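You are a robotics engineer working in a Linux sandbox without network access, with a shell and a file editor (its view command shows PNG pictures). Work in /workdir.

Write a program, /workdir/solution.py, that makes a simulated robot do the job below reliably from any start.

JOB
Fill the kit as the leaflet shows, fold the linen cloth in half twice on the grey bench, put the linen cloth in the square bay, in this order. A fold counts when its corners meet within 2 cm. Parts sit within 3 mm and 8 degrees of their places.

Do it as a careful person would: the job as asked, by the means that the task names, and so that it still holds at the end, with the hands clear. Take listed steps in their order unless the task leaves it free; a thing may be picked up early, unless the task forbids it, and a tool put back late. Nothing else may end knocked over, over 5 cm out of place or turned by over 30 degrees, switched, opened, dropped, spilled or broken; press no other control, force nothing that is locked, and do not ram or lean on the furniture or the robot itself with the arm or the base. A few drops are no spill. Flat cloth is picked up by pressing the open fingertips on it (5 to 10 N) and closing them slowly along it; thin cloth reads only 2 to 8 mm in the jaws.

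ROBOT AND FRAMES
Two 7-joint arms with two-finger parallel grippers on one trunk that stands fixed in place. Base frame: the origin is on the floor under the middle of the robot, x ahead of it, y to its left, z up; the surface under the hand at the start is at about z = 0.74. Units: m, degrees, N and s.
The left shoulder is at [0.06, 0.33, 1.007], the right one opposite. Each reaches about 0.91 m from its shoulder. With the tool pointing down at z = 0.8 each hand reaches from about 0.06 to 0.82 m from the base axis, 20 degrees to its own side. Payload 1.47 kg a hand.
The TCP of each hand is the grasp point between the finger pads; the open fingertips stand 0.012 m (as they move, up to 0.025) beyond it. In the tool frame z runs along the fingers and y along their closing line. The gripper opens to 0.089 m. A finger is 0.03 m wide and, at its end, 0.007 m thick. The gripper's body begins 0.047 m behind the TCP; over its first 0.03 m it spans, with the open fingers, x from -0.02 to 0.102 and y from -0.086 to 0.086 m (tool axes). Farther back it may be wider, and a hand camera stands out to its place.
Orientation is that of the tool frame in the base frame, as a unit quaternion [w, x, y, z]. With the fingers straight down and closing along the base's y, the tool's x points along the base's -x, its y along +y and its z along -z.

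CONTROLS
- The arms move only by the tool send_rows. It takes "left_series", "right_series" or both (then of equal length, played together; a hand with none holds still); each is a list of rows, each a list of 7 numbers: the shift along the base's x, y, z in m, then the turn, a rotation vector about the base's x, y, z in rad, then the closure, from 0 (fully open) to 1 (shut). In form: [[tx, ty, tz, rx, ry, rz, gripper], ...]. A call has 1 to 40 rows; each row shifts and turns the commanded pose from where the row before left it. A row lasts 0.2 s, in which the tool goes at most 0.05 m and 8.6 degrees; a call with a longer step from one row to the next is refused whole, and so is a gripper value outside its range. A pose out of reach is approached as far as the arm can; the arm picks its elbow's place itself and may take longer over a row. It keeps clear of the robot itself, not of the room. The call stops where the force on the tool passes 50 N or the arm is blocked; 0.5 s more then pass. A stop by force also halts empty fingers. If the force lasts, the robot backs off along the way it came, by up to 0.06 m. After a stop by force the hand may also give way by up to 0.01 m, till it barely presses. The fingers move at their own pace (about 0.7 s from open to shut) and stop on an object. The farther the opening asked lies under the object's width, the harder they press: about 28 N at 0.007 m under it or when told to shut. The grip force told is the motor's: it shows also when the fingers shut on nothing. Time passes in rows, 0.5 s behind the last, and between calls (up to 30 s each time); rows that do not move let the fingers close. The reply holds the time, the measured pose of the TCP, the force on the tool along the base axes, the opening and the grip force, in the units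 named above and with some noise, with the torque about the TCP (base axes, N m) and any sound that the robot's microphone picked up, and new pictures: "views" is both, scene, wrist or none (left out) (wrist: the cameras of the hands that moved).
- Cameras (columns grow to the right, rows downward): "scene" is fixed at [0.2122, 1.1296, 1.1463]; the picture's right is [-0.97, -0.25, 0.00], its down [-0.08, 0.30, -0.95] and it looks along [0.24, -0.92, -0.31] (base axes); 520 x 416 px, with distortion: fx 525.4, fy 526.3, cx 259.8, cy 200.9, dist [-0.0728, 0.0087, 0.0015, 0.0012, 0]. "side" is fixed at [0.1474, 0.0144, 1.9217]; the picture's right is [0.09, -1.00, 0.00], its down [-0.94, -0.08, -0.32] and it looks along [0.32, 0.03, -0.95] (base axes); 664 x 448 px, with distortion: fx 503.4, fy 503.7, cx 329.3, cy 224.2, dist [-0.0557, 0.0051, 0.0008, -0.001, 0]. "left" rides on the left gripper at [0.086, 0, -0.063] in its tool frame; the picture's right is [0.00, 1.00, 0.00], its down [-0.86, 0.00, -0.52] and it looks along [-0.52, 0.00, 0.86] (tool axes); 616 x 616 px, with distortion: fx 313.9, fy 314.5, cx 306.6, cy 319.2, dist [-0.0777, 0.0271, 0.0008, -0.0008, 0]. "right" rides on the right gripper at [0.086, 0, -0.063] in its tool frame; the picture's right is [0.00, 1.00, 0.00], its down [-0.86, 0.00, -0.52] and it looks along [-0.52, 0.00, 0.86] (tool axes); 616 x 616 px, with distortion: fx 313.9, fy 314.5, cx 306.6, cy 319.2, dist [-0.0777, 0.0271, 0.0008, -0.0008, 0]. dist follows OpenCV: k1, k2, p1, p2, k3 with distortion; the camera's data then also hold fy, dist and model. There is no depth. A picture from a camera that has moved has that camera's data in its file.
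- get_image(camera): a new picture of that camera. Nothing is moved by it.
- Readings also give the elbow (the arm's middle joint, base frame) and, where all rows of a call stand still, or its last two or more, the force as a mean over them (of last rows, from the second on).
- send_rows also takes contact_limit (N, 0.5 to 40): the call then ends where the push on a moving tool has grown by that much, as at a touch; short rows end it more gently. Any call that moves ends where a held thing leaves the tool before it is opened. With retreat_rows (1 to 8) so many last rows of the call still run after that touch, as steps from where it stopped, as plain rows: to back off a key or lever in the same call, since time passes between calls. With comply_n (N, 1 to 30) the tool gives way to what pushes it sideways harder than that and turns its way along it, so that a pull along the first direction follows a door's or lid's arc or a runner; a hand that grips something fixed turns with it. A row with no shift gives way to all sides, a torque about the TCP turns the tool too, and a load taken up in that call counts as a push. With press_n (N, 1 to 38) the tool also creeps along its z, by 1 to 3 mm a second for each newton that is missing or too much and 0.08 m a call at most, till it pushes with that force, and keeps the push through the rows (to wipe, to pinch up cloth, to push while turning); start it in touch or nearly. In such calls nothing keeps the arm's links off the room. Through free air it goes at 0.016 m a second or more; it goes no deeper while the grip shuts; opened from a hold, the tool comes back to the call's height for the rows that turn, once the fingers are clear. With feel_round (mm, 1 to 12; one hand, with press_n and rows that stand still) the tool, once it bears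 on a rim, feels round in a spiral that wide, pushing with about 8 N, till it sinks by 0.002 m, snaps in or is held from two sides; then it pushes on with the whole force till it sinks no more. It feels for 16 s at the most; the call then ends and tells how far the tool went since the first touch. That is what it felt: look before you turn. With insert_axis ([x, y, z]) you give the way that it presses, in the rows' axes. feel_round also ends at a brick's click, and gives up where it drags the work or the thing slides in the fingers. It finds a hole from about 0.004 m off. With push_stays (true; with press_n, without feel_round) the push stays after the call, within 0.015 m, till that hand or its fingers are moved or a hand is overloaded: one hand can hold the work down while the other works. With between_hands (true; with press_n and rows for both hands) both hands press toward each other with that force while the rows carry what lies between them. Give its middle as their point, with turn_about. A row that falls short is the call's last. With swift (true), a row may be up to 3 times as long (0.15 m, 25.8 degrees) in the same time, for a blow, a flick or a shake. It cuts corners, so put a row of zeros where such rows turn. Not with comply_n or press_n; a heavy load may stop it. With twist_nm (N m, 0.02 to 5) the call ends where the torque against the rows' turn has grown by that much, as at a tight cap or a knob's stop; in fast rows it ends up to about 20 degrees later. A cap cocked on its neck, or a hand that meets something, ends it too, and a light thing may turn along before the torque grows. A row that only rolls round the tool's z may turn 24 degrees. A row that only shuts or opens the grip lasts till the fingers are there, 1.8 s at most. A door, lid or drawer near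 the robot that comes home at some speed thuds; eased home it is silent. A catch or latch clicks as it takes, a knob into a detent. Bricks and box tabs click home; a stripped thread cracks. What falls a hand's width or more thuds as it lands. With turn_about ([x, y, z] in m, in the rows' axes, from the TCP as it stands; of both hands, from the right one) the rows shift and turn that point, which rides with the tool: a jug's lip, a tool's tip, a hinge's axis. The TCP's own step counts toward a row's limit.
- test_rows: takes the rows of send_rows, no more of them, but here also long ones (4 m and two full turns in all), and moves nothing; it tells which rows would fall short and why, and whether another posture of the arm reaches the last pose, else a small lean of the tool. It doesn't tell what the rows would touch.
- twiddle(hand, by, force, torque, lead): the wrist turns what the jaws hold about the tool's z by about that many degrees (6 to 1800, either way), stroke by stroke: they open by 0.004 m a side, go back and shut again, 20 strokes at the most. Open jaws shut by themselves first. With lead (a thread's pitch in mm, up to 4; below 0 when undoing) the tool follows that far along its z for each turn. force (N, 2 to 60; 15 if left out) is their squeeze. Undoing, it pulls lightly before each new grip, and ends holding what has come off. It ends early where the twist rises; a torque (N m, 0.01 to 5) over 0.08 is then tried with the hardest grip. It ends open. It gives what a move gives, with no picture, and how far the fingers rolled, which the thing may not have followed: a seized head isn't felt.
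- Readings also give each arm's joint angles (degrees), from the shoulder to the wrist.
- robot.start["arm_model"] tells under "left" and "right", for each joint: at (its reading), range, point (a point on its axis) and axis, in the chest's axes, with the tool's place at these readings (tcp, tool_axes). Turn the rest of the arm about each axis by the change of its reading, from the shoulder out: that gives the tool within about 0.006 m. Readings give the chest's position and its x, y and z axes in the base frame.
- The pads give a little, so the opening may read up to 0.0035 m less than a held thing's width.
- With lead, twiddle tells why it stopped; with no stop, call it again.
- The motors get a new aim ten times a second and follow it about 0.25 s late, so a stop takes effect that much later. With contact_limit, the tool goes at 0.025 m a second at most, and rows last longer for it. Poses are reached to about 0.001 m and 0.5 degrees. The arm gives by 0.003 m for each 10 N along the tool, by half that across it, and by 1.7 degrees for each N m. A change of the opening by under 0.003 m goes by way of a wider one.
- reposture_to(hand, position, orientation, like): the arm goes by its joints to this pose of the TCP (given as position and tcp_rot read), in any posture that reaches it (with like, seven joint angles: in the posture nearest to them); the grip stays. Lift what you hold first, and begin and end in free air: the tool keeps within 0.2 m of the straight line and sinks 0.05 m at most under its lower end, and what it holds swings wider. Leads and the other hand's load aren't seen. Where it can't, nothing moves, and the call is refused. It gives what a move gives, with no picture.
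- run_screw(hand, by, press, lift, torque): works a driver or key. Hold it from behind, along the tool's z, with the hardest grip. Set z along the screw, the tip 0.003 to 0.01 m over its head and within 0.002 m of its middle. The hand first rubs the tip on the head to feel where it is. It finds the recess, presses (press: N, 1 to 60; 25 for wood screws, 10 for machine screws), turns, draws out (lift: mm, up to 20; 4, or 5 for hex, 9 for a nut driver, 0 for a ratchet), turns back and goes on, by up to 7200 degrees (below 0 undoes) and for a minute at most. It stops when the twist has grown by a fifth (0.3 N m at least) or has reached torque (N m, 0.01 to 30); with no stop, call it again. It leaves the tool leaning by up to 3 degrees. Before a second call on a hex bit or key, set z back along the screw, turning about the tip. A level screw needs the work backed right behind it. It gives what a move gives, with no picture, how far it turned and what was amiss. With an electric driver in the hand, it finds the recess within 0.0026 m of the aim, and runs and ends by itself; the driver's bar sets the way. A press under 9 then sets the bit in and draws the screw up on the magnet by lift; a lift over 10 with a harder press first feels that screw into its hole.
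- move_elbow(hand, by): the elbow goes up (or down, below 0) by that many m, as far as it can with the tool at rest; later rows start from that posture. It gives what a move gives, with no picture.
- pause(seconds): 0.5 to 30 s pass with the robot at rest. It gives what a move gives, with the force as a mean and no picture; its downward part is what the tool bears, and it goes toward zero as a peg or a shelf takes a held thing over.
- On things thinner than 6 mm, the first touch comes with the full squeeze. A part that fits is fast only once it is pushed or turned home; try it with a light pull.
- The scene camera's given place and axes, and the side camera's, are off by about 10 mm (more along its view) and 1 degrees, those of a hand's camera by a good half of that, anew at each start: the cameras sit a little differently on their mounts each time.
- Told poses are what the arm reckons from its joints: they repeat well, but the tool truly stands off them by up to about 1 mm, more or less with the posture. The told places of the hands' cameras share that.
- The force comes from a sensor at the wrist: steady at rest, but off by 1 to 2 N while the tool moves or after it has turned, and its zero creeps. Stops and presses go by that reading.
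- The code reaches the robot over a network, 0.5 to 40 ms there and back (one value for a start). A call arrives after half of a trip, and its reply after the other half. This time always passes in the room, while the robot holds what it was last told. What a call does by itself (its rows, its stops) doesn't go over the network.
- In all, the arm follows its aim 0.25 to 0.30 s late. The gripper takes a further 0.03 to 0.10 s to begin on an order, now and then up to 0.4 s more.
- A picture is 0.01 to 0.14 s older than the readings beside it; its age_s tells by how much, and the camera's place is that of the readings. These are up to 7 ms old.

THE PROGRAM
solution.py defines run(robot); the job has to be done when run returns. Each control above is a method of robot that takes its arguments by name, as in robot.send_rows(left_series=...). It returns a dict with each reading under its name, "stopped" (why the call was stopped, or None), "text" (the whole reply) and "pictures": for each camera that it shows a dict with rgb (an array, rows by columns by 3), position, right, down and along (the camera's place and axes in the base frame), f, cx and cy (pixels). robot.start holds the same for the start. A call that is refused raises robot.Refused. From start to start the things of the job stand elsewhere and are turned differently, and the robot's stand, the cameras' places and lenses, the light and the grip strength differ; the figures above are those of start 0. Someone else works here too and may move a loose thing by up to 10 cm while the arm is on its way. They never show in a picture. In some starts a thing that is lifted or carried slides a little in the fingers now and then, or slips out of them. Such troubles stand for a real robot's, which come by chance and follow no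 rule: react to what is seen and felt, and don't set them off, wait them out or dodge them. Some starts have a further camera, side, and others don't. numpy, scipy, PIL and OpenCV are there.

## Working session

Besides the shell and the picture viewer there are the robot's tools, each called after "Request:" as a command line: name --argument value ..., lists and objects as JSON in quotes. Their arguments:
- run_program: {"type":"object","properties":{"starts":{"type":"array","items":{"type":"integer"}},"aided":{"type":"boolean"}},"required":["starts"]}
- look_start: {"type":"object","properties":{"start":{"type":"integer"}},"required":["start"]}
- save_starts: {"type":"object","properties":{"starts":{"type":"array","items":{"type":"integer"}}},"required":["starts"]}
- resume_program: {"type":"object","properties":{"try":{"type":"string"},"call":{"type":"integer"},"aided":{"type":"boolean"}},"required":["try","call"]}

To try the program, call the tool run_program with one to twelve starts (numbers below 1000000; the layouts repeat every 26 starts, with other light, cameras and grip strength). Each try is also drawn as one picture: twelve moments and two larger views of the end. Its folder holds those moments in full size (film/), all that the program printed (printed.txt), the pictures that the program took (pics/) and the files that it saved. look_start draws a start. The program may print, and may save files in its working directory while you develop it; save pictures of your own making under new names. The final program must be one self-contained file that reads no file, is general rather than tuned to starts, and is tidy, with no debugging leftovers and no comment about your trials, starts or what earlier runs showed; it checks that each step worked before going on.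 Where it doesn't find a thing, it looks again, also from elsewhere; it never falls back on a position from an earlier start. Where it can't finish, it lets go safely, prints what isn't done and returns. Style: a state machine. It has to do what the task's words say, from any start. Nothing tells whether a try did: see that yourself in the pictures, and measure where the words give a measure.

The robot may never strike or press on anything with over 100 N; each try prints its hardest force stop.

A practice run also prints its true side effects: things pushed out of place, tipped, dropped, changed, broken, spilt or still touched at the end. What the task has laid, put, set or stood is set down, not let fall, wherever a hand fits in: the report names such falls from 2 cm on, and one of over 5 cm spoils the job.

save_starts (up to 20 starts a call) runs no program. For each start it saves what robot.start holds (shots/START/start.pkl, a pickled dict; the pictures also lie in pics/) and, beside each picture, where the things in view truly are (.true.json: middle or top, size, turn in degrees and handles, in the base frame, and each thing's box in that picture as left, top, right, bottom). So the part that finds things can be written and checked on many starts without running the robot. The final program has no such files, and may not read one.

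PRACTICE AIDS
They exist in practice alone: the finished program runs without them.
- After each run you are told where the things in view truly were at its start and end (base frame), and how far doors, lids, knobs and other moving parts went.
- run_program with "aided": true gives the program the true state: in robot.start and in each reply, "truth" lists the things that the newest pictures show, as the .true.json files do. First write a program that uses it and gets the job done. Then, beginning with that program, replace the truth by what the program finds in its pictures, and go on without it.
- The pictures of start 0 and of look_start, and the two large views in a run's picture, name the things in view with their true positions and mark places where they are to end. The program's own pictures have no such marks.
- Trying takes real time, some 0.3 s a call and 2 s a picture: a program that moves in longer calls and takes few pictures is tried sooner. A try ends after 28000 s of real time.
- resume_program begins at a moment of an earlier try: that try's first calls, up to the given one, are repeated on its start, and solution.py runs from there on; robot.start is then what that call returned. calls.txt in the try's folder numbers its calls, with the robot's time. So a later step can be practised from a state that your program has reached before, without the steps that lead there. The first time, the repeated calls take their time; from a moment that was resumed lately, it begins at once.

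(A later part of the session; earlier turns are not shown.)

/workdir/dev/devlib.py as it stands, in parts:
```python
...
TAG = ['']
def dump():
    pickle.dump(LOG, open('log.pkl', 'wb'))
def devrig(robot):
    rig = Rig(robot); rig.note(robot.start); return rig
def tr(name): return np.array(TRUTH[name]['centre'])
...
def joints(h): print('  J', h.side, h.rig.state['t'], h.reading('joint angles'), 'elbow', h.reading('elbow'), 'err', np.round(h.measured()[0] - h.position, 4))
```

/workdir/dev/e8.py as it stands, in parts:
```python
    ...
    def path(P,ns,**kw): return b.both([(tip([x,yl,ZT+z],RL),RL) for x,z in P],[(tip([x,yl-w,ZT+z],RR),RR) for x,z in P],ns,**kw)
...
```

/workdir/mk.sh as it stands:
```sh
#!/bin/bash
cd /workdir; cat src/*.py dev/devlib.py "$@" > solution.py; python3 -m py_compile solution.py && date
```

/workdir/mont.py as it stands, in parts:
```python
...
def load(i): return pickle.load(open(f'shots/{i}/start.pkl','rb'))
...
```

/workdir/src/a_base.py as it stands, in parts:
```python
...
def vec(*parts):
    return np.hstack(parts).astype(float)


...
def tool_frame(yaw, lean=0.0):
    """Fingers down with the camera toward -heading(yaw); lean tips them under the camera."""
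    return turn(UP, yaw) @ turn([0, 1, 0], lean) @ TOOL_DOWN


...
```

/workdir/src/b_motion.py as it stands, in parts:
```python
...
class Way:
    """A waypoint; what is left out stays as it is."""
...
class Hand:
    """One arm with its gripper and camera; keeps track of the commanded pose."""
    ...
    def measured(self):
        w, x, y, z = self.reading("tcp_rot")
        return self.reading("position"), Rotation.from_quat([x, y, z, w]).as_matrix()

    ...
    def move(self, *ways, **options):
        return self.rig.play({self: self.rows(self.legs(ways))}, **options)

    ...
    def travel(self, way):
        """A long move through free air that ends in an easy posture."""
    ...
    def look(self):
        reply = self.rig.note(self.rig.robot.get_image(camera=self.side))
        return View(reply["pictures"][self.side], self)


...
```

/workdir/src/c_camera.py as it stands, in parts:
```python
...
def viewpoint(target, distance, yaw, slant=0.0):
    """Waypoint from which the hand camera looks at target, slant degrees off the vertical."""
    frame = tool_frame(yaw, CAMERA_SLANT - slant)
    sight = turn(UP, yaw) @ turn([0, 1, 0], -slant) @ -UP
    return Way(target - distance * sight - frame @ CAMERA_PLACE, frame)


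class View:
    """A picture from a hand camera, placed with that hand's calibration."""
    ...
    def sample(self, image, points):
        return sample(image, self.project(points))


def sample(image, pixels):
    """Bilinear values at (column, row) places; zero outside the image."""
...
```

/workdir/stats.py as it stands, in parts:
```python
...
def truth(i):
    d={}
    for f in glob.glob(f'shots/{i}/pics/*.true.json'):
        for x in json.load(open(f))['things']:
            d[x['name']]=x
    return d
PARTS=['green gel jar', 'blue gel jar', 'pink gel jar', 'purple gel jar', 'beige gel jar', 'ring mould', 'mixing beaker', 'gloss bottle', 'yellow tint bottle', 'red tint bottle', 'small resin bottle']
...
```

View /workdir/v/a.png

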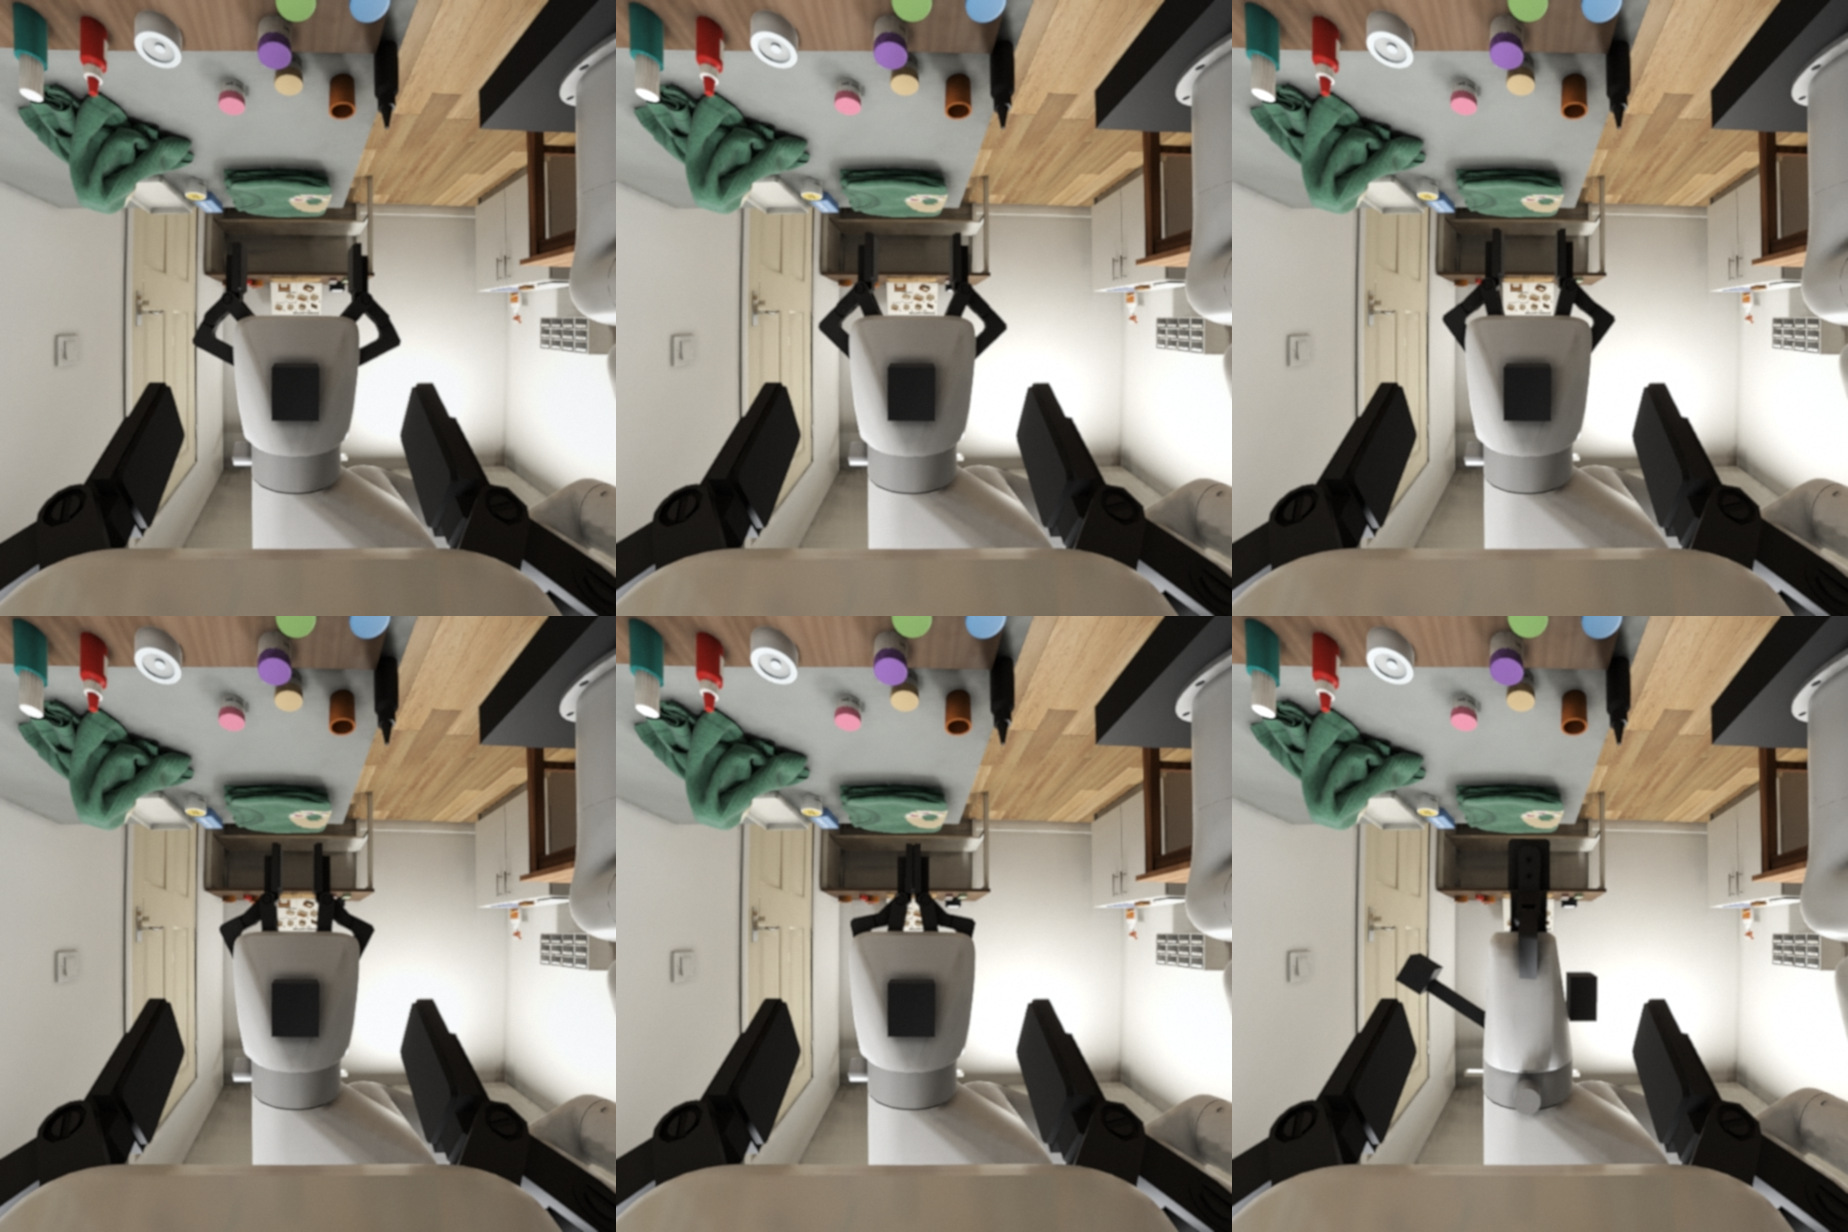

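View /workdir/v/b.png

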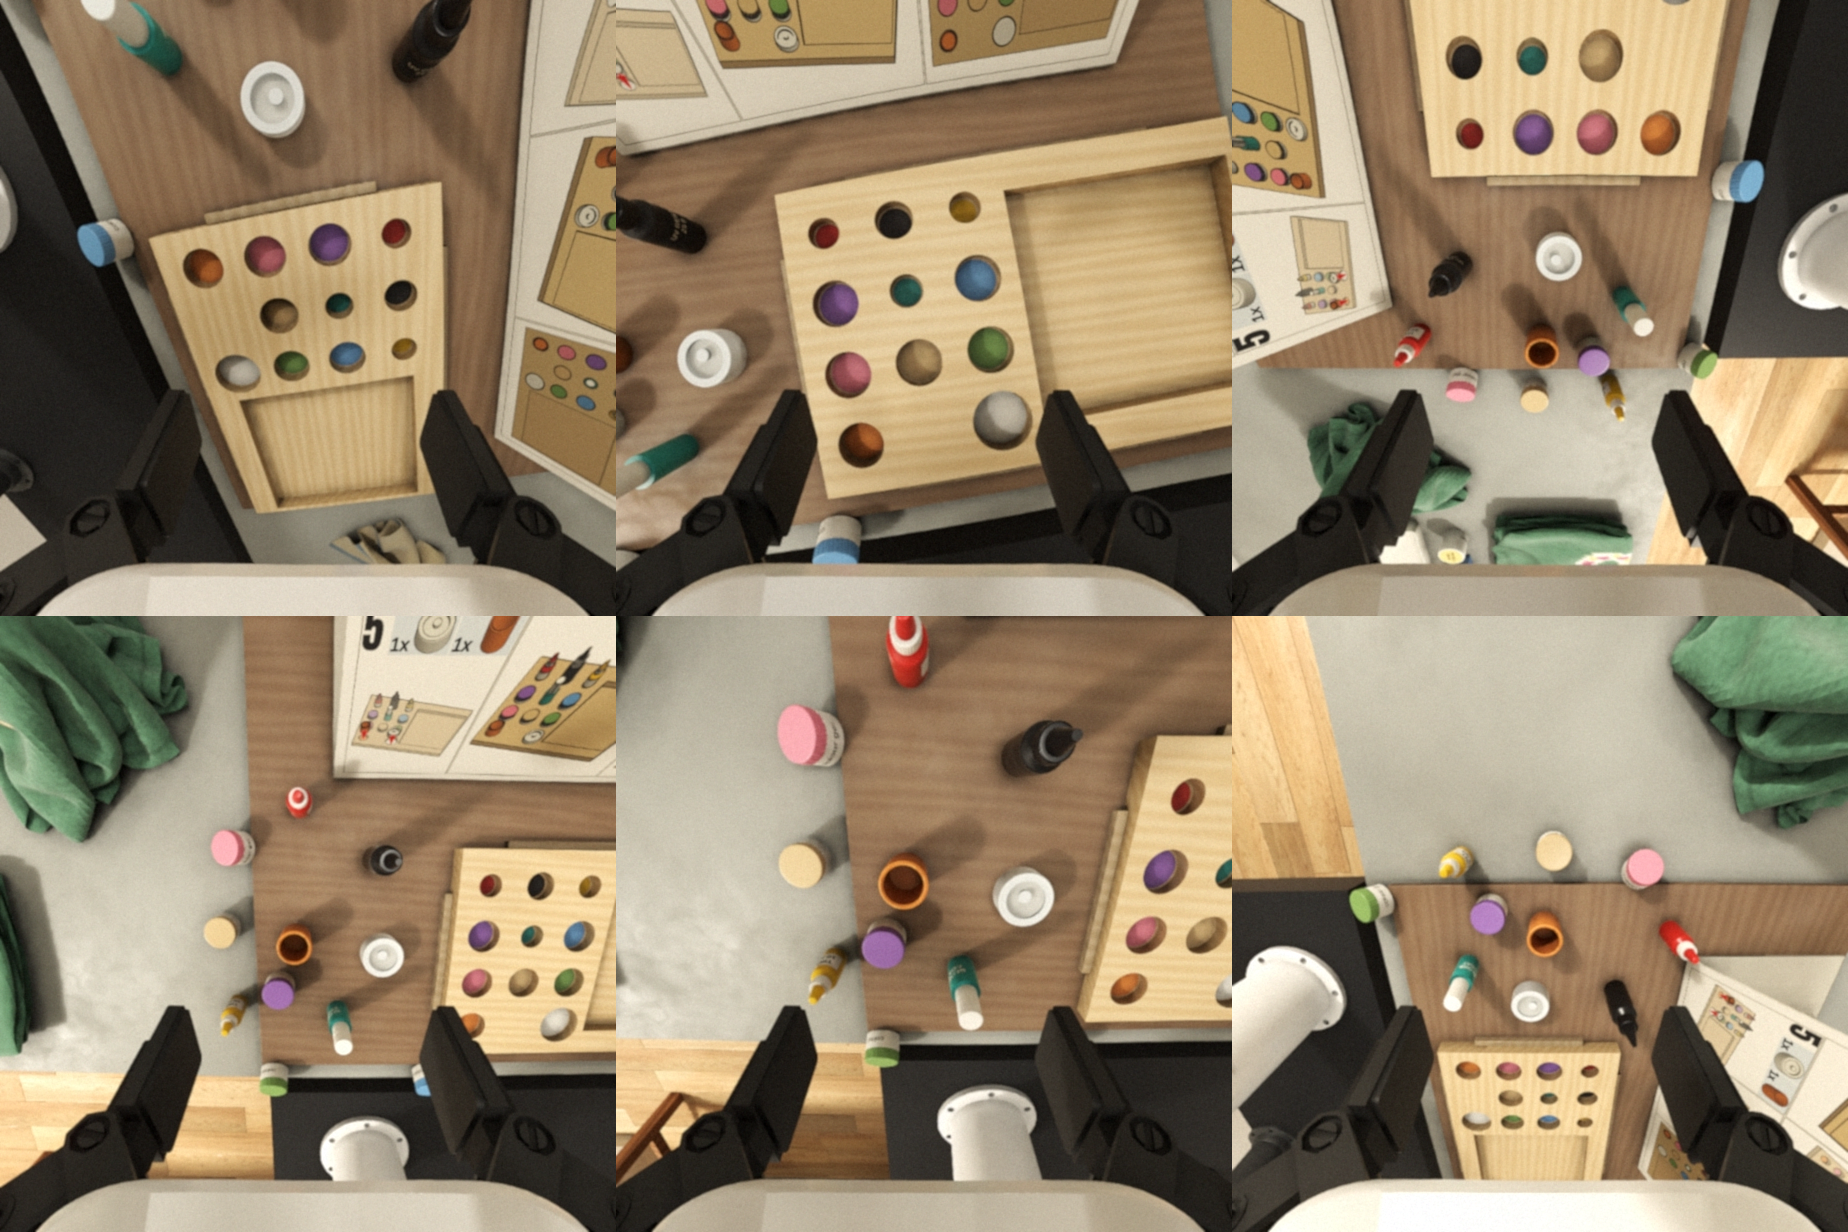

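```bash
cd /workdir; cat > off.py <<'E'
# offline helpers: load library and logged views
import pickle,glob,cv2,numpy as np,types,sys
src=''.join(open(f).read() for f in sorted(glob.glob('/workdir/src/*.py')))
open('/tmp/libcat.py','w').write(src)
sys.path.insert(0,'/tmp'); sys.dont_write_bytecode=True
from libcat import *
np.set_printoptions(precision=4,suppress=True,linewidth=200)
class FakeRig(Rig):
    def __init__(s,state):
        s.state=state; s.left,s.right=Hand(s,'left'),Hand(s,'right')
def views(path,tags=None,side=None):
    if not path.endswith('.pkl'): path=f'/workdir/runs/{path}/log.pkl'
    out=[]
    for l in pickle.load(open(path,'rb')):
        if tags and l['tag'] not in tags: continue
        if side and l['side']!=side: continue
        rig=FakeRig(l['state']); h=getattr(rig,l['side']); h.mount_error=l['err']
        pic=dict(l['pic']); pic['rgb']=cv2.imdecode(pic['png'],1)
        v=View(pic,h); v.truth=l['truth']; v.tag=l['tag']; v.rig=rig; out.append(v)
    return out
def save(name,ims,cols=3,w=None):
    ims=[np.ascontiguousarray(i) for i in ims]
    if w: ims=[cv2.resize(i,(w,int(i.shape[0]*w/i.shape[1])),interpolation=cv2.INTER_AREA if w<i.shape[1] else cv2.INTER_CUBIC) for i in ims]
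    H=max(i.shape[0] for i in ims); W=max(i.shape[1] for i in ims)
    ims=[np.pad(i if i.ndim==3 else np.dstack([i]*3),((0,H-i.shape[0]),(0,W-i.shape[1]),(0,0))) for i in ims]
    while len(ims)%cols: ims.append(ims[0]*0)
    cv2.imwrite(f'/workdir/v/{name}.png',np.vstack([np.hstack(ims[i:i+cols]) for i in range(0,len(ims),cols)])[:,:,::-1])
E
cat > /tmp/g.py <<'E'
import sys; sys.path.insert(0,'/workdir')
from off import *
V=views('016_start22',['grip']); ims=[]
for i,v in enumerate(V):
    p,F=v.rig.left.measured(); print(v.rig.left.opening)
    a,z=np.meshgrid(np.arange(-110,110,0.5)/1000,np.arange(-130,40,0.5)/1000)
    ax=F[:,1] if i<5 else F[:,0]
    im=v.sample(v.rgb,p+a[...,None]*ax+z[...,None]*F[:,2]); im=np.ascontiguousarray((255*(im/255.)**0.55).astype(np.uint8))
    for k in range(-110,110,10): cv2.line(im,(2*(k+110),0),(2*(k+110),340),(255,0,0) if k%50==0 else (120,160,255),1)
    for k in range(-130,40,10): cv2.line(im,(0,2*(k+130)),(440,2*(k+130)),(255,0,0) if k%50==0 else (120,160,255),1)
    ims.append(im)
save('a',ims,3,600)
E
python3 /tmp/g.py
```

```text
0.0888
0.0624
0.0445
0.026
0.0
0.0445
```

View /workdir/v/a.png

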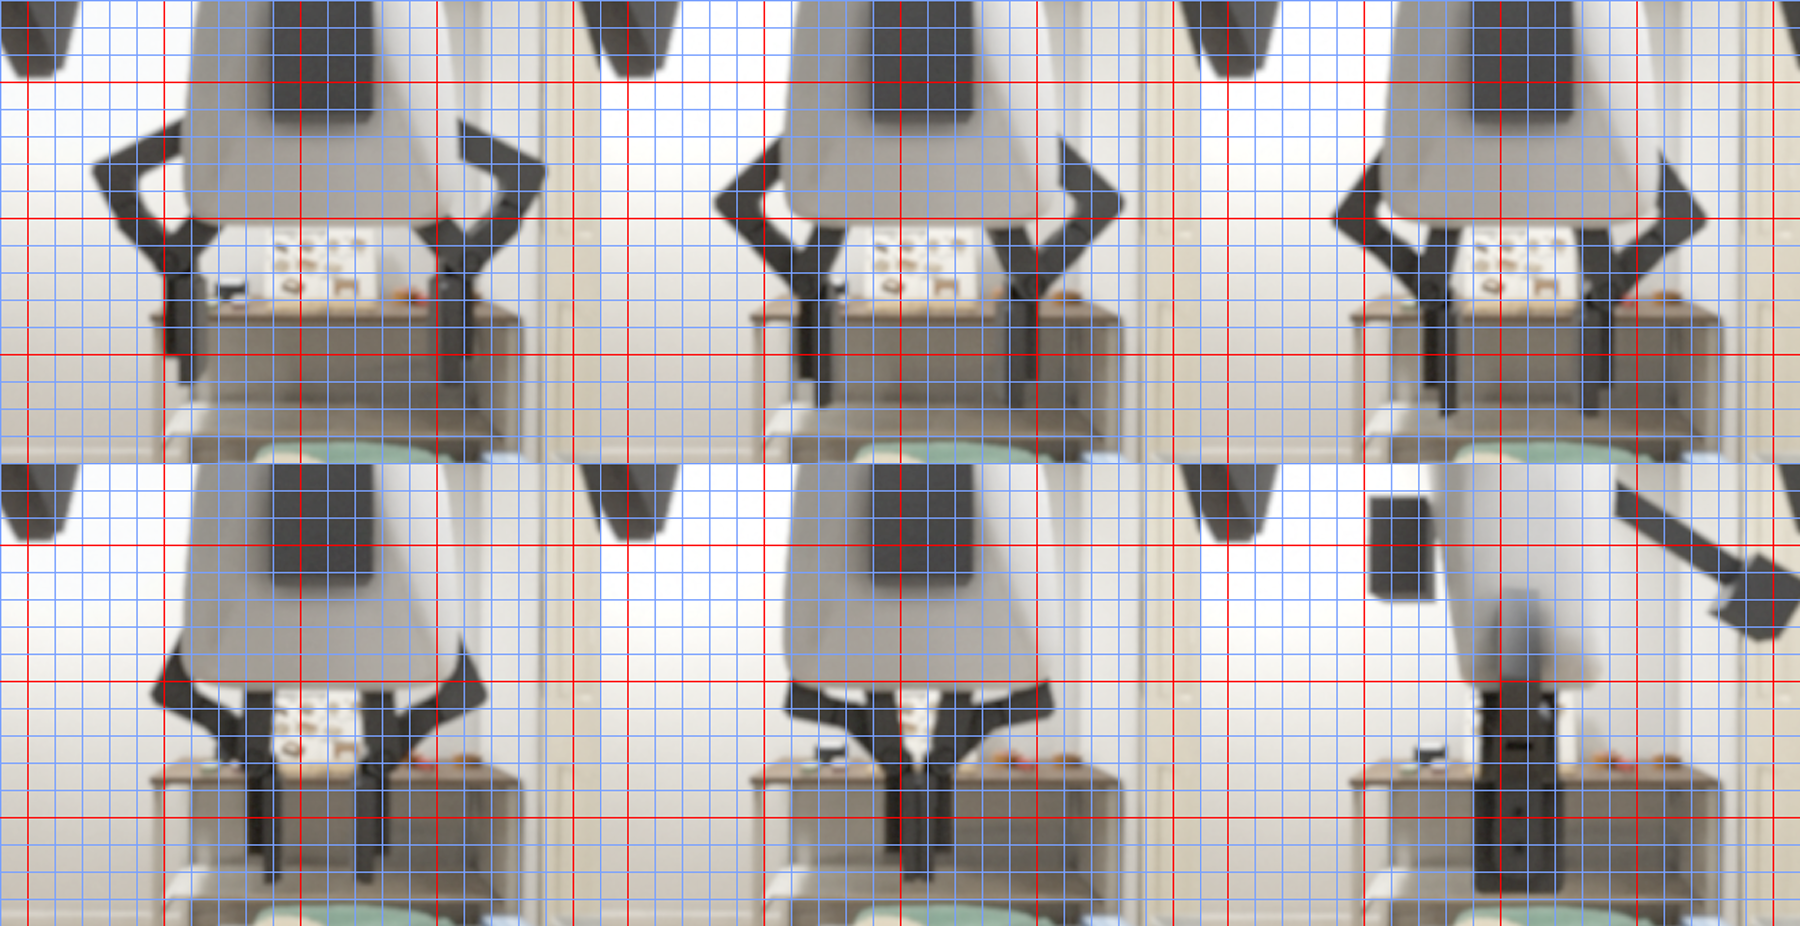

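```bash
cd /workdir; cat > /tmp/g.py <<'E'
import sys; sys.path.insert(0,'/workdir')
from off import *
ims=[]
for run,i in (('016_start22',1),('016_start5',1)):
    v=views(run,['lkit'])[i]; K=np.array(v.truth['class kit']['centre']); print(v.truth['class kit'],v.truth['square bay'],v.truth.get('kit board'))
    y,x=np.meshgrid(np.arange(210,-210,-0.5)/1000,np.arange(150,-150,-0.5)/1000)
    im=np.ascontiguousarray(v.sample(v.rgb,np.stack([x+K[0],y+K[1],x*0+0.772],-1)))
    for k in range(-200,210,50): cv2.line(im,(2*(210-k),0),(2*(210-k),600),(255,0,0),1)
    for k in range(-150,150,50): cv2.line(im,(0,2*(150-k)),(840,2*(150-k)),(255,0,0),1)
    ims.append(im)
save('a',ims,2)
E
python3 /tmp/g.py
```

```text
{'name': 'class kit', 'centre': [0.512, -0.073, 0.762], 'size': [0.356, 0.236, 0.02], 'yaw': -90.0, 'tilt': 0, 'foot_top_z': [0.752, 0.772]} {'name': 'square bay', 'top': [0.512, -0.156, 0.757], 'size': [0.174, 0.174], 'yaw': -90.0} {'name': 'kit board', 'centre': [0.63, 0.025, 0.75], 'size': [0.59, 0.53, 0.02], 'yaw': -90.0, 'tilt': 0, 'foot_top_z': [0.74, 0.76]}
{'name': 'class kit', 'centre': [0.462, 0.177, 0.762], 'size': [0.356, 0.236, 0.02], 'yaw': -90.0, 'tilt': 0, 'foot_top_z': [0.752, 0.772]} {'name': 'square bay', 'top': [0.462, 0.094, 0.757], 'size': [0.174, 0.174], 'yaw': -90.0} {'name': 'kit board', 'centre': [0.58, 0.275, 0.75], 'size': [0.59, 0.53, 0.02], 'yaw': -90.0, 'tilt': 0, 'foot_top_z': [0.74, 0.76]}
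```

View /workdir/v/a.png

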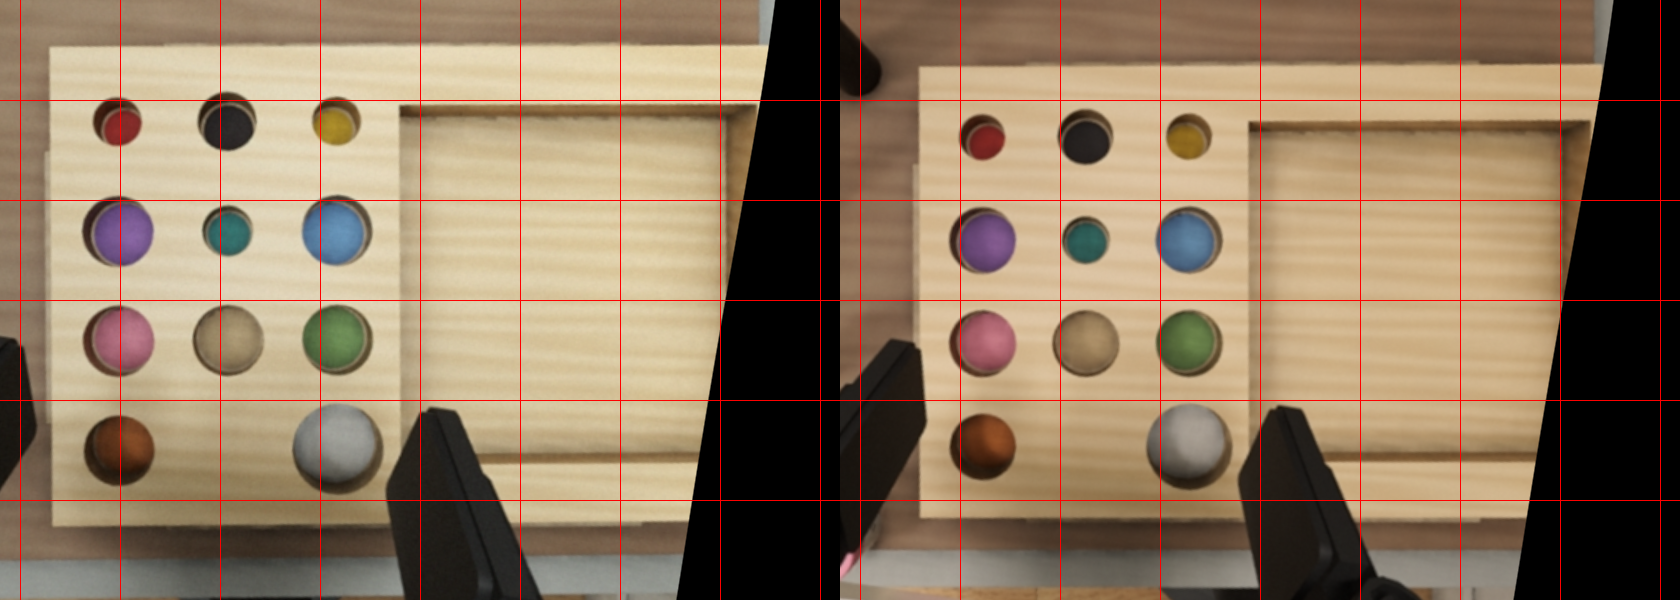

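```bash
cd /workdir; python3 - <<'E'
from stats import *
t=truth(0)
for n in PARTS: print(t[n])
for i in (1,2,14,18):
  t=truth(i)
  for n in PARTS:
    if t[n]['tilt']>0: print(i,t[n])
E
cat > /tmp/g.py <<'E'
import sys; sys.path.insert(0,'/workdir')
from off import *
for run in ('016_start22','016_start5','016_start2'):
  for v in views(run,['lkit'])[1:2]:
    print(v.rgb.mean((0,1)), v.rgb[590:610,280:330].mean((0,1)))
E
python3 /tmp/g.py; cat > dev/s2.py <<'E'
def run(robot):
    rig=devrig(robot); L,R=rig.left,rig.right
    K=tr('class kit'); K[2]=0.772
    try:
        TAG[0]='start'
        View(robot.start['pictures']['right'],R); View(robot.start['pictures']['left'],L)
        R.travel(Way(vec(0.42,-0.28,1.05),tool_frame(-180)))
        TAG[0]='over'
        L.travel(Way(vec(0.42,0.2,1.06),tool_frame(-200,10))); L.look()
        TAG[0]='lkit'
        for w in (viewpoint(K+[0,0.09,0],0.24,-110,25),viewpoint(K+[0,0.09,0],0.22,-200,20),viewpoint(K+[0,0.09,0],0.24,-290,25)):
            L.move(w); L.look()
        TAG[0]='parts'
        P=K+[0.02,0.33,-0.02]
        for w in (viewpoint(P,0.34,-280,22),viewpoint(P+[0.0,0,0],0.34,-180,18),viewpoint(P,0.34,-80,22)):
            L.move(w); L.look()
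        TAG[0]='cloth'
        R.travel(viewpoint(K+[0.03,-0.38,-0.03],0.34,-180,18)); R.look()
    except Trouble as e: print('TROUBLE',e); joints(L); joints(R)
    dump()
E
./mk.sh dev/s2.py
```

```text
{'name': 'green gel jar', 'centre': [0.432, 0.355, 0.766], 'size': [0.034, 0.034, 0.029], 'yaw': -100.0, 'tilt': 0, 'foot_top_z': [0.752, 0.781], 'box': [85, 323, 119, 352]}
{'name': 'blue gel jar', 'centre': [0.445, 0.298, 0.766], 'size': [0.034, 0.034, 0.029], 'yaw': 0.0, 'tilt': 0, 'foot_top_z': [0.752, 0.781], 'box': [52, 330, 86, 359]}
{'name': 'pink gel jar', 'centre': [0.364, 0.533, 0.754], 'size': [0.034, 0.034, 0.029], 'yaw': -78.0, 'tilt': 0, 'foot_top_z': [0.74, 0.769], 'box': [199, 275, 230, 307]}
{'name': 'purple gel jar', 'centre': [0.515, 0.377, 0.766], 'size': [0.034, 0.034, 0.029], 'yaw': 95.0, 'tilt': 0, 'foot_top_z': [0.752, 0.781], 'box': [118, 367, 148, 395]}
{'name': 'beige gel jar', 'centre': [0.505, 0.295, 0.766], 'size': [0.034, 0.034, 0.029], 'yaw': 107.0, 'tilt': 0, 'foot_top_z': [0.752, 0.781], 'box': [66, 361, 98, 389]}
{'name': 'ring mould', 'centre': [0.427, 0.523, 0.751], 'size': [0.044, 0.044, 0.022], 'yaw': 147.0, 'tilt': 0, 'foot_top_z': [0.74, 0.762], 'box': [199, 312, 232, 345]}
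{'name': 'mixing beaker', 'centre': [0.626, 0.405, 0.772], 'size': [0.035, 0.033, 0.04], 'yaw': 27.0, 'tilt': 0, 'foot_top_z': [0.752, 0.792]}
{'name': 'gloss bottle', 'centre': [0.385, 0.438, 0.791], 'size': [0.024, 0.024, 0.078], 'yaw': 125.0, 'tilt': 0, 'foot_top_z': [0.752, 0.83], 'box': [118, 297, 161, 340]}
{'name': 'yellow tint bottle', 'centre': [0.377, 0.35, 0.787], 'size': [0.023, 0.023, 0.07], 'yaw': -49.0, 'tilt': 0, 'foot_top_z': [0.752, 0.822], 'box': [56, 293, 100, 327]}
{'name': 'red tint bottle', 'centre': [0.666, 0.339, 0.787], 'size': [0.023, 0.023, 0.07], 'yaw': 37.0, 'tilt': 0, 'foot_top_z': [0.752, 0.822], 'box': [120, 431, 147, 470]}
{'name': 'small resin bottle', 'centre': [0.588, 0.497, 0.787], 'size': [0.028, 0.028, 0.094], 'yaw': 167.0, 'tilt': 0, 'foot_top_z': [0.74, 0.834], 'box': [207, 397, 225, 435]}
1 {'name': 'red tint bottle', 'centre': [0.612, 0.558, 0.751], 'size': [0.023, 0.023, 0.07], 'yaw': -180.0, 'tilt': 90, 'foot_top_z': [0.735, 0.768], 'box': [376, 325, 427, 342]}
2 {'name': 'green gel jar', 'centre': [0.2, 0.454, 0.76], 'size': [0.034, 0.034, 0.029], 'yaw': 131.0, 'tilt': 29, 'foot_top_z': [0.736, 0.785], 'box': [345, -3, 380, 21]}
2 {'name': 'blue gel jar', 'centre': [0.199, 0.259, 0.76], 'size': [0.034, 0.034, 0.029], 'yaw': 169.0, 'tilt': 28, 'foot_top_z': [0.738, 0.782], 'box': [148, -3, 187, 22]}
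2 {'name': 'pink gel jar', 'centre': [0.48, 0.487, 0.76], 'size': [0.034, 0.034, 0.029], 'yaw': -24.0, 'tilt': 26, 'foot_top_z': [0.737, 0.783], 'box': [355, 247, 388, 277]}
14 {'name': 'mixing beaker', 'centre': [0.581, 0.514, 0.757], 'size': [0.035, 0.033, 0.04], 'yaw': -175.0, 'tilt': 89, 'foot_top_z': [0.733, 0.78], 'box': [421, 321, 458, 348]}
18 {'name': 'small resin bottle', 'centre': [0.573, 0.475, 0.754], 'size': [0.028, 0.028, 0.094], 'yaw': -180.0, 'tilt': 90, 'foot_top_z': [0.735, 0.773], 'box': [381, 331, 454, 353]}
[147.2756 133.3629 110.602 ] [148.055 138.31  120.69 ]
[147.5394 126.6247 103.5573] [189.735 180.535 171.874]
[148.1115 127.486   98.1282] [190.199 181.86  164.944]
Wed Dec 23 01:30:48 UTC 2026
```

Request:
run_program --starts '[1,14,18,24,25,21]' --aided true

```text
start 1: the program ran to its end; ended at 27 s after 17 calls; force stops 0; side effects: none; picture: runs/017_start1/film.png
truly, at the start (base frame, m): green gel jar middle [0.372, 0.578, 0.754], turned -56.0 degrees; blue gel jar middle [0.473, 0.486, 0.766], turned 29.0 degrees; pink gel jar middle [0.558, 0.46, 0.766], turned 113.0 degrees; purple gel jar middle [0.487, 0.593, 0.754], turned -105.0 degrees; beige gel jar middle [0.428, 0.582, 0.754], turned 170.0 degrees; ring mould middle [0.603, 0.355, 0.763], turned -153.0 degrees; mixing beaker middle [0.516, 0.394, 0.772], turned -8.0 degrees; gloss bottle middle [0.424, 0.376, 0.791], turned 116.0 degrees; yellow tint bottle middle [0.297, 0.356, 0.775], turned 19.0 degrees; red tint bottle middle [0.612, 0.558, 0.751], turned -180.0 degrees; small resin bottle middle [0.668, 0.463, 0.799], turned 97.0 degrees; linen cloth middle [0.47, -0.246, 0.757], its own corners [[0.534, -0.334, 0.741], [0.493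, -0.249, 0.741], [0.43, -0.173, 0.741], [0.359, -0.285, 0.741]], 26% lying open; grey bench top [0.685, 0.255, 0.74], turned -90.0 degrees; square bay top [0.462, 0.044, 0.757], turned -90.0 degrees; class kit middle [0.462, 0.127, 0.762], turned -90.0 degrees; kit board middle [0.58, 0.225, 0.75], turned -90.0 degrees
truly, at the end (base frame, m): green gel jar middle [0.372, 0.578, 0.754], turned -56.0 degrees; blue gel jar middle [0.473, 0.486, 0.766], turned 29.0 degrees; pink gel jar middle [0.558, 0.46, 0.766], turned 113.0 degrees; purple gel jar middle [0.487, 0.593, 0.754], turned -105.0 degrees; beige gel jar middle [0.428, 0.582, 0.754], turned 170.0 degrees; ring mould middle [0.603, 0.355, 0.763], turned -153.0 degrees; mixing beaker middle [0.516, 0.394, 0.772], turned -8.0 degrees; gloss bottle middle [0.424, 0.376, 0.791], turned 116.0 degrees; yellow tint bottle middle [0.297, 0.356, 0.775], turned 19.0 degrees; red tint bottle middle [0.612, 0.558, 0.751], turned -180.0 degrees; small resin bottle middle [0.668, 0.463, 0.799], turned 97.0 degrees; linen cloth middle [0.47, -0.246, 0.757], its own corners [[0.534, -0.334, 0.741], [0.493, -0.249, 0.741], [0.43, -0.173, 0.741], [0.359, -0.285, 0.741]], 26% lying open; square bay top [0.462, 0.044, 0.757], turned -90.0 degrees; green t-shirt middle [0.709, 0.691, 0.775], its own corners (two of the hem, then the upper outer ends) [[0.629, 0.696, 0.742], [0.706, 0.714, 0.742], [0.727, 0.591, 0.741], [0.649, 0.763, 0.743]], the middle of its top edge [0.802, 0.638, 0.742], 18% lying open; kit board middle [0.58, 0.225, 0.75], turned -90.0 degrees; class kit leaflet middle [0.744, 0.225, 0.885], turned -90.0 degrees

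start 14: the program ran to its end; ended at 27 s after 17 calls; force stops 0; side effects: none; picture: runs/017_start14/film.png
truly, at the start (base frame, m): green gel jar middle [0.531, 0.543, 0.754], turned -54.0 degrees; blue gel jar middle [0.389, 0.517, 0.754], turned 92.0 degrees; pink gel jar middle [0.334, 0.497, 0.754], turned 137.0 degrees; purple gel jar middle [0.462, 0.513, 0.754], turned 108.0 degrees; beige gel jar middle [0.363, 0.364, 0.766], turned 149.0 degrees; ring mould middle [0.426, 0.305, 0.763], turned -90.0 degrees; mixing beaker middle [0.581, 0.514, 0.757], turned -175.0 degrees; gloss bottle middle [0.614, 0.402, 0.791], turned 150.0 degrees; yellow tint bottle middle [0.574, 0.328, 0.787], turned 153.0 degrees; red tint bottle middle [0.41, 0.432, 0.787], turned 145.0 degrees; small resin bottle middle [0.333, 0.308, 0.799], turned 41.0 degrees; linen cloth middle [0.489, -0.232, 0.756], its own corners [[0.504, -0.355, 0.741], [0.498, -0.263, 0.741], [0.471, -0.141, 0.741], [0.374, -0.204, 0.741]], 28% lying open; grey bench top [0.685, 0.205, 0.74], turned -90.0 degrees; square bay top [0.462, -0.006, 0.757], turned -90.0 degrees; class kit middle [0.462, 0.077, 0.762], turned -90.0 degrees; kit board middle [0.58, 0.175, 0.75], turned -90.0 degrees
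truly, at the end (base frame, m): green gel jar middle [0.531, 0.543, 0.754], turned -54.0 degrees; blue gel jar middle [0.389, 0.517, 0.754], turned 92.0 degrees; pink gel jar middle [0.334, 0.497, 0.754], turned 137.0 degrees; purple gel jar middle [0.462, 0.513, 0.754], turned 108.0 degrees; beige gel jar middle [0.363, 0.364, 0.766], turned 149.0 degrees; ring mould middle [0.426, 0.305, 0.763], turned -90.0 degrees; mixing beaker middle [0.581, 0.514, 0.757], turned -175.0 degrees; gloss bottle middle [0.614, 0.402, 0.791], turned 150.0 degrees; yellow tint bottle middle [0.574, 0.328, 0.787], turned 153.0 degrees; red tint bottle middle [0.41, 0.432, 0.787], turned 145.0 degrees; small resin bottle middle [0.333, 0.308, 0.799], turned 41.0 degrees; linen cloth middle [0.489, -0.232, 0.756], its own corners [[0.504, -0.355, 0.741], [0.498, -0.263, 0.741], [0.471, -0.141, 0.741], [0.374, -0.204, 0.741]], 28% lying open; grey bench top [0.685, 0.205, 0.74], turned -90.0 degrees; square bay top [0.462, -0.006, 0.757], turned -90.0 degrees; green t-shirt middle [0.709, 0.641, 0.775], its own corners (two of the hem, then the upper outer ends) [[0.629, 0.646, 0.742], [0.706, 0.665, 0.742], [0.726, 0.542, 0.741], [0.649, 0.713, 0.743]], the middle of its top edge [0.802, 0.589, 0.742], 18% lying open; kit board middle [0.58, 0.175, 0.75], turned -90.0 degrees

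start 18: the program ran to its end; ended at 28 s after 17 calls; force stops 0; side effects: none; picture: runs/017_start18/film.png
truly, at the start (base frame, m): green gel jar middle [0.528, 0.274, 0.766], turned -82.0 degrees; blue gel jar middle [0.445, 0.272, 0.766], turned 6.0 degrees; pink gel jar middle [0.491, 0.33, 0.766], turned 161.0 degrees; purple gel jar middle [0.335, 0.348, 0.766], turned 80.0 degrees; beige gel jar middle [0.598, 0.322, 0.766], turned -144.0 degrees; ring mould middle [0.371, 0.461, 0.751], turned 51.0 degrees; mixing beaker middle [0.414, 0.39, 0.772], turned -159.0 degrees; gloss bottle middle [0.477, 0.451, 0.779], turned -96.0 degrees; yellow tint bottle middle [0.547, 0.485, 0.775], turned -54.0 degrees; red tint bottle middle [0.64, 0.386, 0.787], turned -134.0 degrees; small resin bottle middle [0.573, 0.475, 0.754], turned -180.0 degrees; linen cloth middle [0.557, -0.357, 0.76], its own corners [[0.606, -0.461, 0.741], [0.576, -0.373, 0.741], [0.549, -0.287, 0.741], [0.445, -0.321, 0.742]], 25% lying open; grey bench top [0.685, 0.155, 0.74], turned -90.0 degrees; square bay top [0.462, -0.056, 0.757], turned -90.0 degrees; class kit middle [0.462, 0.027, 0.762], turned -90.0 degrees; kit board middle [0.58, 0.125, 0.75], turned -90.0 degrees
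truly, at the end (base frame, m): green gel jar middle [0.528, 0.274, 0.766], turned -82.0 degrees; blue gel jar middle [0.445, 0.272, 0.766], turned 6.0 degrees; pink gel jar middle [0.491, 0.33, 0.766], turned 161.0 degrees; purple gel jar middle [0.335, 0.348, 0.766], turned 80.0 degrees; beige gel jar middle [0.598, 0.322, 0.766], turned -144.0 degrees; ring mould middle [0.371, 0.461, 0.751], turned 51.0 degrees; mixing beaker middle [0.414, 0.39, 0.772], turned -159.0 degrees; gloss bottle middle [0.477, 0.451, 0.779], turned -96.0 degrees; yellow tint bottle middle [0.547, 0.485, 0.775], turned -54.0 degrees; red tint bottle middle [0.64, 0.386, 0.787], turned -134.0 degrees; small resin bottle middle [0.573, 0.475, 0.754], turned -180.0 degrees; linen cloth middle [0.557, -0.357, 0.76], its own corners [[0.606, -0.461, 0.741], [0.576, -0.373, 0.741], [0.549, -0.287, 0.741], [0.445, -0.321, 0.742]], 25% lying open; square bay top [0.462, -0.056, 0.757], turned -90.0 degrees; green t-shirt middle [0.709, 0.591, 0.775], its own corners (two of the hem, then the upper outer ends) [[0.629, 0.596, 0.742], [0.706, 0.614, 0.742], [0.727, 0.491, 0.741], [0.649, 0.663, 0.743]], the middle of its top edge [0.802, 0.538, 0.742], 18% lying open; kit board middle [0.58, 0.125, 0.75], turned -90.0 degrees; class kit leaflet middle [0.744, 0.125, 0.885], turned -90.0 degrees

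start 24: the program ran to its end; ended at 28 s after 17 calls; force stops 0; side effects: none; picture: runs/017_start24/film.png
truly, at the start (base frame, m): green gel jar middle [0.374, 0.458, 0.754], turned -81.0 degrees; blue gel jar middle [0.437, 0.47, 0.754], turned -135.0 degrees; pink gel jar middle [0.652, 0.25, 0.766], turned -22.0 degrees; purple gel jar middle [0.684, 0.372, 0.766], turned -4.0 degrees; beige gel jar middle [0.35, 0.2, 0.76], turned 80.0 degrees; ring mould middle [0.527, 0.267, 0.763], turned 109.0 degrees; mixing beaker middle [0.61, 0.467, 0.757], turned -7.0 degrees; gloss bottle middle [0.629, 0.379, 0.791], turned 171.0 degrees; yellow tint bottle middle [0.353, 0.363, 0.775], turned -29.0 degrees; red tint bottle middle [0.408, 0.28, 0.787], turned 52.0 degrees; small resin bottle middle [0.697, 0.451, 0.787], turned -163.0 degrees; linen cloth middle [0.574, -0.332, 0.76], its own corners [[0.648, -0.404, 0.741], [0.592, -0.336, 0.741], [0.523, -0.261, 0.741], [0.466, -0.365, 0.741]], 25% lying open; grey bench top [0.735, 0.155, 0.74], turned -90.0 degrees; square bay top [0.512, -0.056, 0.757], turned -90.0 degrees; class kit middle [0.512, 0.027, 0.762], turned -90.0 degrees; kit board middle [0.63, 0.125, 0.75], turned -90.0 degrees
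truly, at the end (base frame, m): green gel jar middle [0.374, 0.458, 0.754], turned -81.0 degrees; blue gel jar middle [0.437, 0.47, 0.754], turned -135.0 degrees; pink gel jar middle [0.652, 0.25, 0.766], turned -22.0 degrees; purple gel jar middle [0.684, 0.372, 0.766], turned -4.0 degrees; beige gel jar middle [0.35, 0.2, 0.76], turned 80.0 degrees; ring mould middle [0.527, 0.267, 0.763], turned 109.0 degrees; mixing beaker middle [0.61, 0.467, 0.757], turned -7.0 degrees; gloss bottle middle [0.629, 0.379, 0.791], turned 171.0 degrees; yellow tint bottle middle [0.353, 0.363, 0.775], turned -29.0 degrees; red tint bottle middle [0.408, 0.28, 0.787], turned 52.0 degrees; small resin bottle middle [0.697, 0.451, 0.787], turned -163.0 degrees; linen cloth middle [0.574, -0.332, 0.76], its own corners [[0.648, -0.404, 0.741], [0.592, -0.336, 0.741], [0.523, -0.261, 0.741], [0.466, -0.365, 0.741]], 25% lying open; grey bench top [0.735, 0.155, 0.74], turned -90.0 degrees; square bay top [0.512, -0.056, 0.757], turned -90.0 degrees; green t-shirt middle [0.759, 0.591, 0.775], its own corners (two of the hem, then the upper outer ends) [[0.679, 0.596, 0.742], [0.756, 0.614, 0.742], [0.777, 0.491, 0.741], [0.699, 0.663, 0.743]], the middle of its top edge [0.852, 0.538, 0.742], 18% lying open; kit board middle [0.63, 0.125, 0.75], turned -90.0 degrees

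start 25: the program ran to its end; ended at 28 s after 17 calls; force stops 0; side effects: none; picture: runs/017_start25/film.png
truly, at the start (base frame, m): green gel jar middle [0.63, 0.354, 0.766], turned -18.0 degrees; blue gel jar middle [0.351, 0.388, 0.76], turned 112.0 degrees; pink gel jar middle [0.552, 0.357, 0.766], turned -22.0 degrees; purple gel jar middle [0.482, 0.493, 0.754], turned -11.0 degrees; beige gel jar middle [0.35, 0.454, 0.76], turned -9.0 degrees; ring mould middle [0.712, 0.464, 0.763], turned 16.0 degrees; mixing beaker middle [0.396, 0.541, 0.76], turned -64.0 degrees; gloss bottle middle [0.579, 0.495, 0.779], turned 13.0 degrees; yellow tint bottle middle [0.513, 0.54, 0.775], turned -87.0 degrees; red tint bottle middle [0.572, 0.409, 0.787], turned -150.0 degrees; small resin bottle middle [0.399, 0.295, 0.799], turned 54.0 degrees; linen cloth middle [0.569, -0.3, 0.756], its own corners [[0.658, -0.369, 0.741], [0.591, -0.298, 0.741], [0.492, -0.229, 0.741], [0.45, -0.331, 0.741]], 28% lying open; grey bench top [0.735, 0.205, 0.74], turned -90.0 degrees; square bay top [0.512, -0.006, 0.757], turned -90.0 degrees; class kit middle [0.512, 0.077, 0.762], turned -90.0 degrees; kit board middle [0.63, 0.175, 0.75], turned -90.0 degrees
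truly, at the end (base frame, m): green gel jar middle [0.63, 0.354, 0.766], turned -18.0 degrees; blue gel jar middle [0.351, 0.388, 0.76], turned 112.0 degrees; pink gel jar middle [0.552, 0.357, 0.766], turned -22.0 degrees; purple gel jar middle [0.482, 0.493, 0.754], turned -11.0 degrees; beige gel jar middle [0.35, 0.454, 0.76], turned -9.0 degrees; ring mould middle [0.712, 0.464, 0.763], turned 16.0 degrees; mixing beaker middle [0.396, 0.541, 0.76], turned -64.0 degrees; gloss bottle middle [0.579, 0.495, 0.779], turned 13.0 degrees; yellow tint bottle middle [0.513, 0.54, 0.775], turned -87.0 degrees; red tint bottle middle [0.572, 0.409, 0.787], turned -150.0 degrees; small resin bottle middle [0.399, 0.295, 0.799], turned 54.0 degrees; linen cloth middle [0.569, -0.3, 0.756], its own corners [[0.658, -0.369, 0.741], [0.591, -0.298, 0.741], [0.492, -0.229, 0.741], [0.45, -0.331, 0.741]], 28% lying open; square bay top [0.512, -0.006, 0.757], turned -90.0 degrees; green t-shirt middle [0.759, 0.641, 0.775], its own corners (two of the hem, then the upper outer ends) [[0.679, 0.646, 0.742], [0.756, 0.664, 0.742], [0.777, 0.541, 0.741], [0.699, 0.713, 0.743]], the middle of its top edge [0.852, 0.588, 0.742], 18% lying open; kit board middle [0.63, 0.175, 0.75], turned -90.0 degrees; class kit leaflet middle [0.794, 0.175, 0.885], turned -90.0 degrees

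start 21: the program ran to its end; ended at 29 s after 17 calls; force stops 0; side effects: none; picture: runs/017_start21/film.png
truly, at the start (base frame, m): green gel jar middle [0.644, 0.496, 0.754], turned -174.0 degrees; blue gel jar middle [0.329, 0.461, 0.766], turned -38.0 degrees; pink gel jar middle [0.488, 0.314, 0.766], turned -154.0 degrees; purple gel jar middle [0.604, 0.304, 0.766], turned -77.0 degrees; beige gel jar middle [0.426, 0.374, 0.766], turned -90.0 degrees; ring mould middle [0.567, 0.364, 0.763], turned -88.0 degrees; mixing beaker middle [0.422, 0.539, 0.76], turned 174.0 degrees; gloss bottle middle [0.535, 0.419, 0.791], turned 83.0 degrees; yellow tint bottle middle [0.3, 0.389, 0.775], turned -49.0 degrees; red tint bottle middle [0.48, 0.406, 0.787], turned 2.0 degrees; small resin bottle middle [0.537, 0.523, 0.787], turned -135.0 degrees; linen cloth middle [0.52, -0.241, 0.758], its own corners [[0.597, -0.328, 0.741], [0.545, -0.248, 0.741], [0.478, -0.159, 0.74], [0.406, -0.265, 0.742]], 28% lying open; grey bench top [0.685, 0.205, 0.74], turned -90.0 degrees; square bay top [0.462, -0.006, 0.757], turned -90.0 degrees; class kit middle [0.462, 0.077, 0.762], turned -90.0 degrees; kit board middle [0.58, 0.175, 0.75], turned -90.0 degrees
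truly, at the end (base frame, m): green gel jar middle [0.644, 0.496, 0.754], turned -174.0 degrees; blue gel jar middle [0.329, 0.461, 0.766], turned -38.0 degrees; pink gel jar middle [0.488, 0.314, 0.766], turned -154.0 degrees; purple gel jar middle [0.604, 0.304, 0.766], turned -77.0 degrees; beige gel jar middle [0.426, 0.374, 0.766], turned -90.0 degrees; ring mould middle [0.567, 0.364, 0.763], turned -88.0 degrees; mixing beaker middle [0.422, 0.539, 0.76], turned 174.0 degrees; gloss bottle middle [0.535, 0.419, 0.791], turned 83.0 degrees; yellow tint bottle middle [0.3, 0.389, 0.775], turned -49.0 degrees; red tint bottle middle [0.48, 0.406, 0.787], turned 2.0 degrees; small resin bottle middle [0.537, 0.523, 0.787], turned -135.0 degrees; linen cloth middle [0.52, -0.241, 0.758], its own corners [[0.597, -0.328, 0.741], [0.545, -0.248, 0.741], [0.478, -0.159, 0.74], [0.406, -0.265, 0.742]], 28% lying open; square bay top [0.462, -0.006, 0.757], turned -90.0 degrees; green t-shirt middle [0.709, 0.641, 0.775], its own corners (two of the hem, then the upper outer ends) [[0.629, 0.646, 0.742], [0.706, 0.664, 0.742], [0.727, 0.541, 0.741], [0.649, 0.713, 0.743]], the middle of its top edge [0.802, 0.588, 0.742], 18% lying open; kit board middle [0.58, 0.175, 0.75], turned -90.0 degrees; class kit leaflet middle [0.744, 0.175, 0.885], turned -90.0 degrees
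```

```bash
cd /workdir; cat > /tmp/g.py <<'E'
import sys; sys.path.insert(0,'/workdir')
from off import *
# pocket colours and wood
ims=[]
for run in sorted(glob.glob('runs/017_start*')):
    V=views(run+'/log.pkl'); ims+=[V[2].rgb,V[4].rgb]
save('a',ims,4,420)
E
python3 /tmp/g.py
```

```text
(no output)
```

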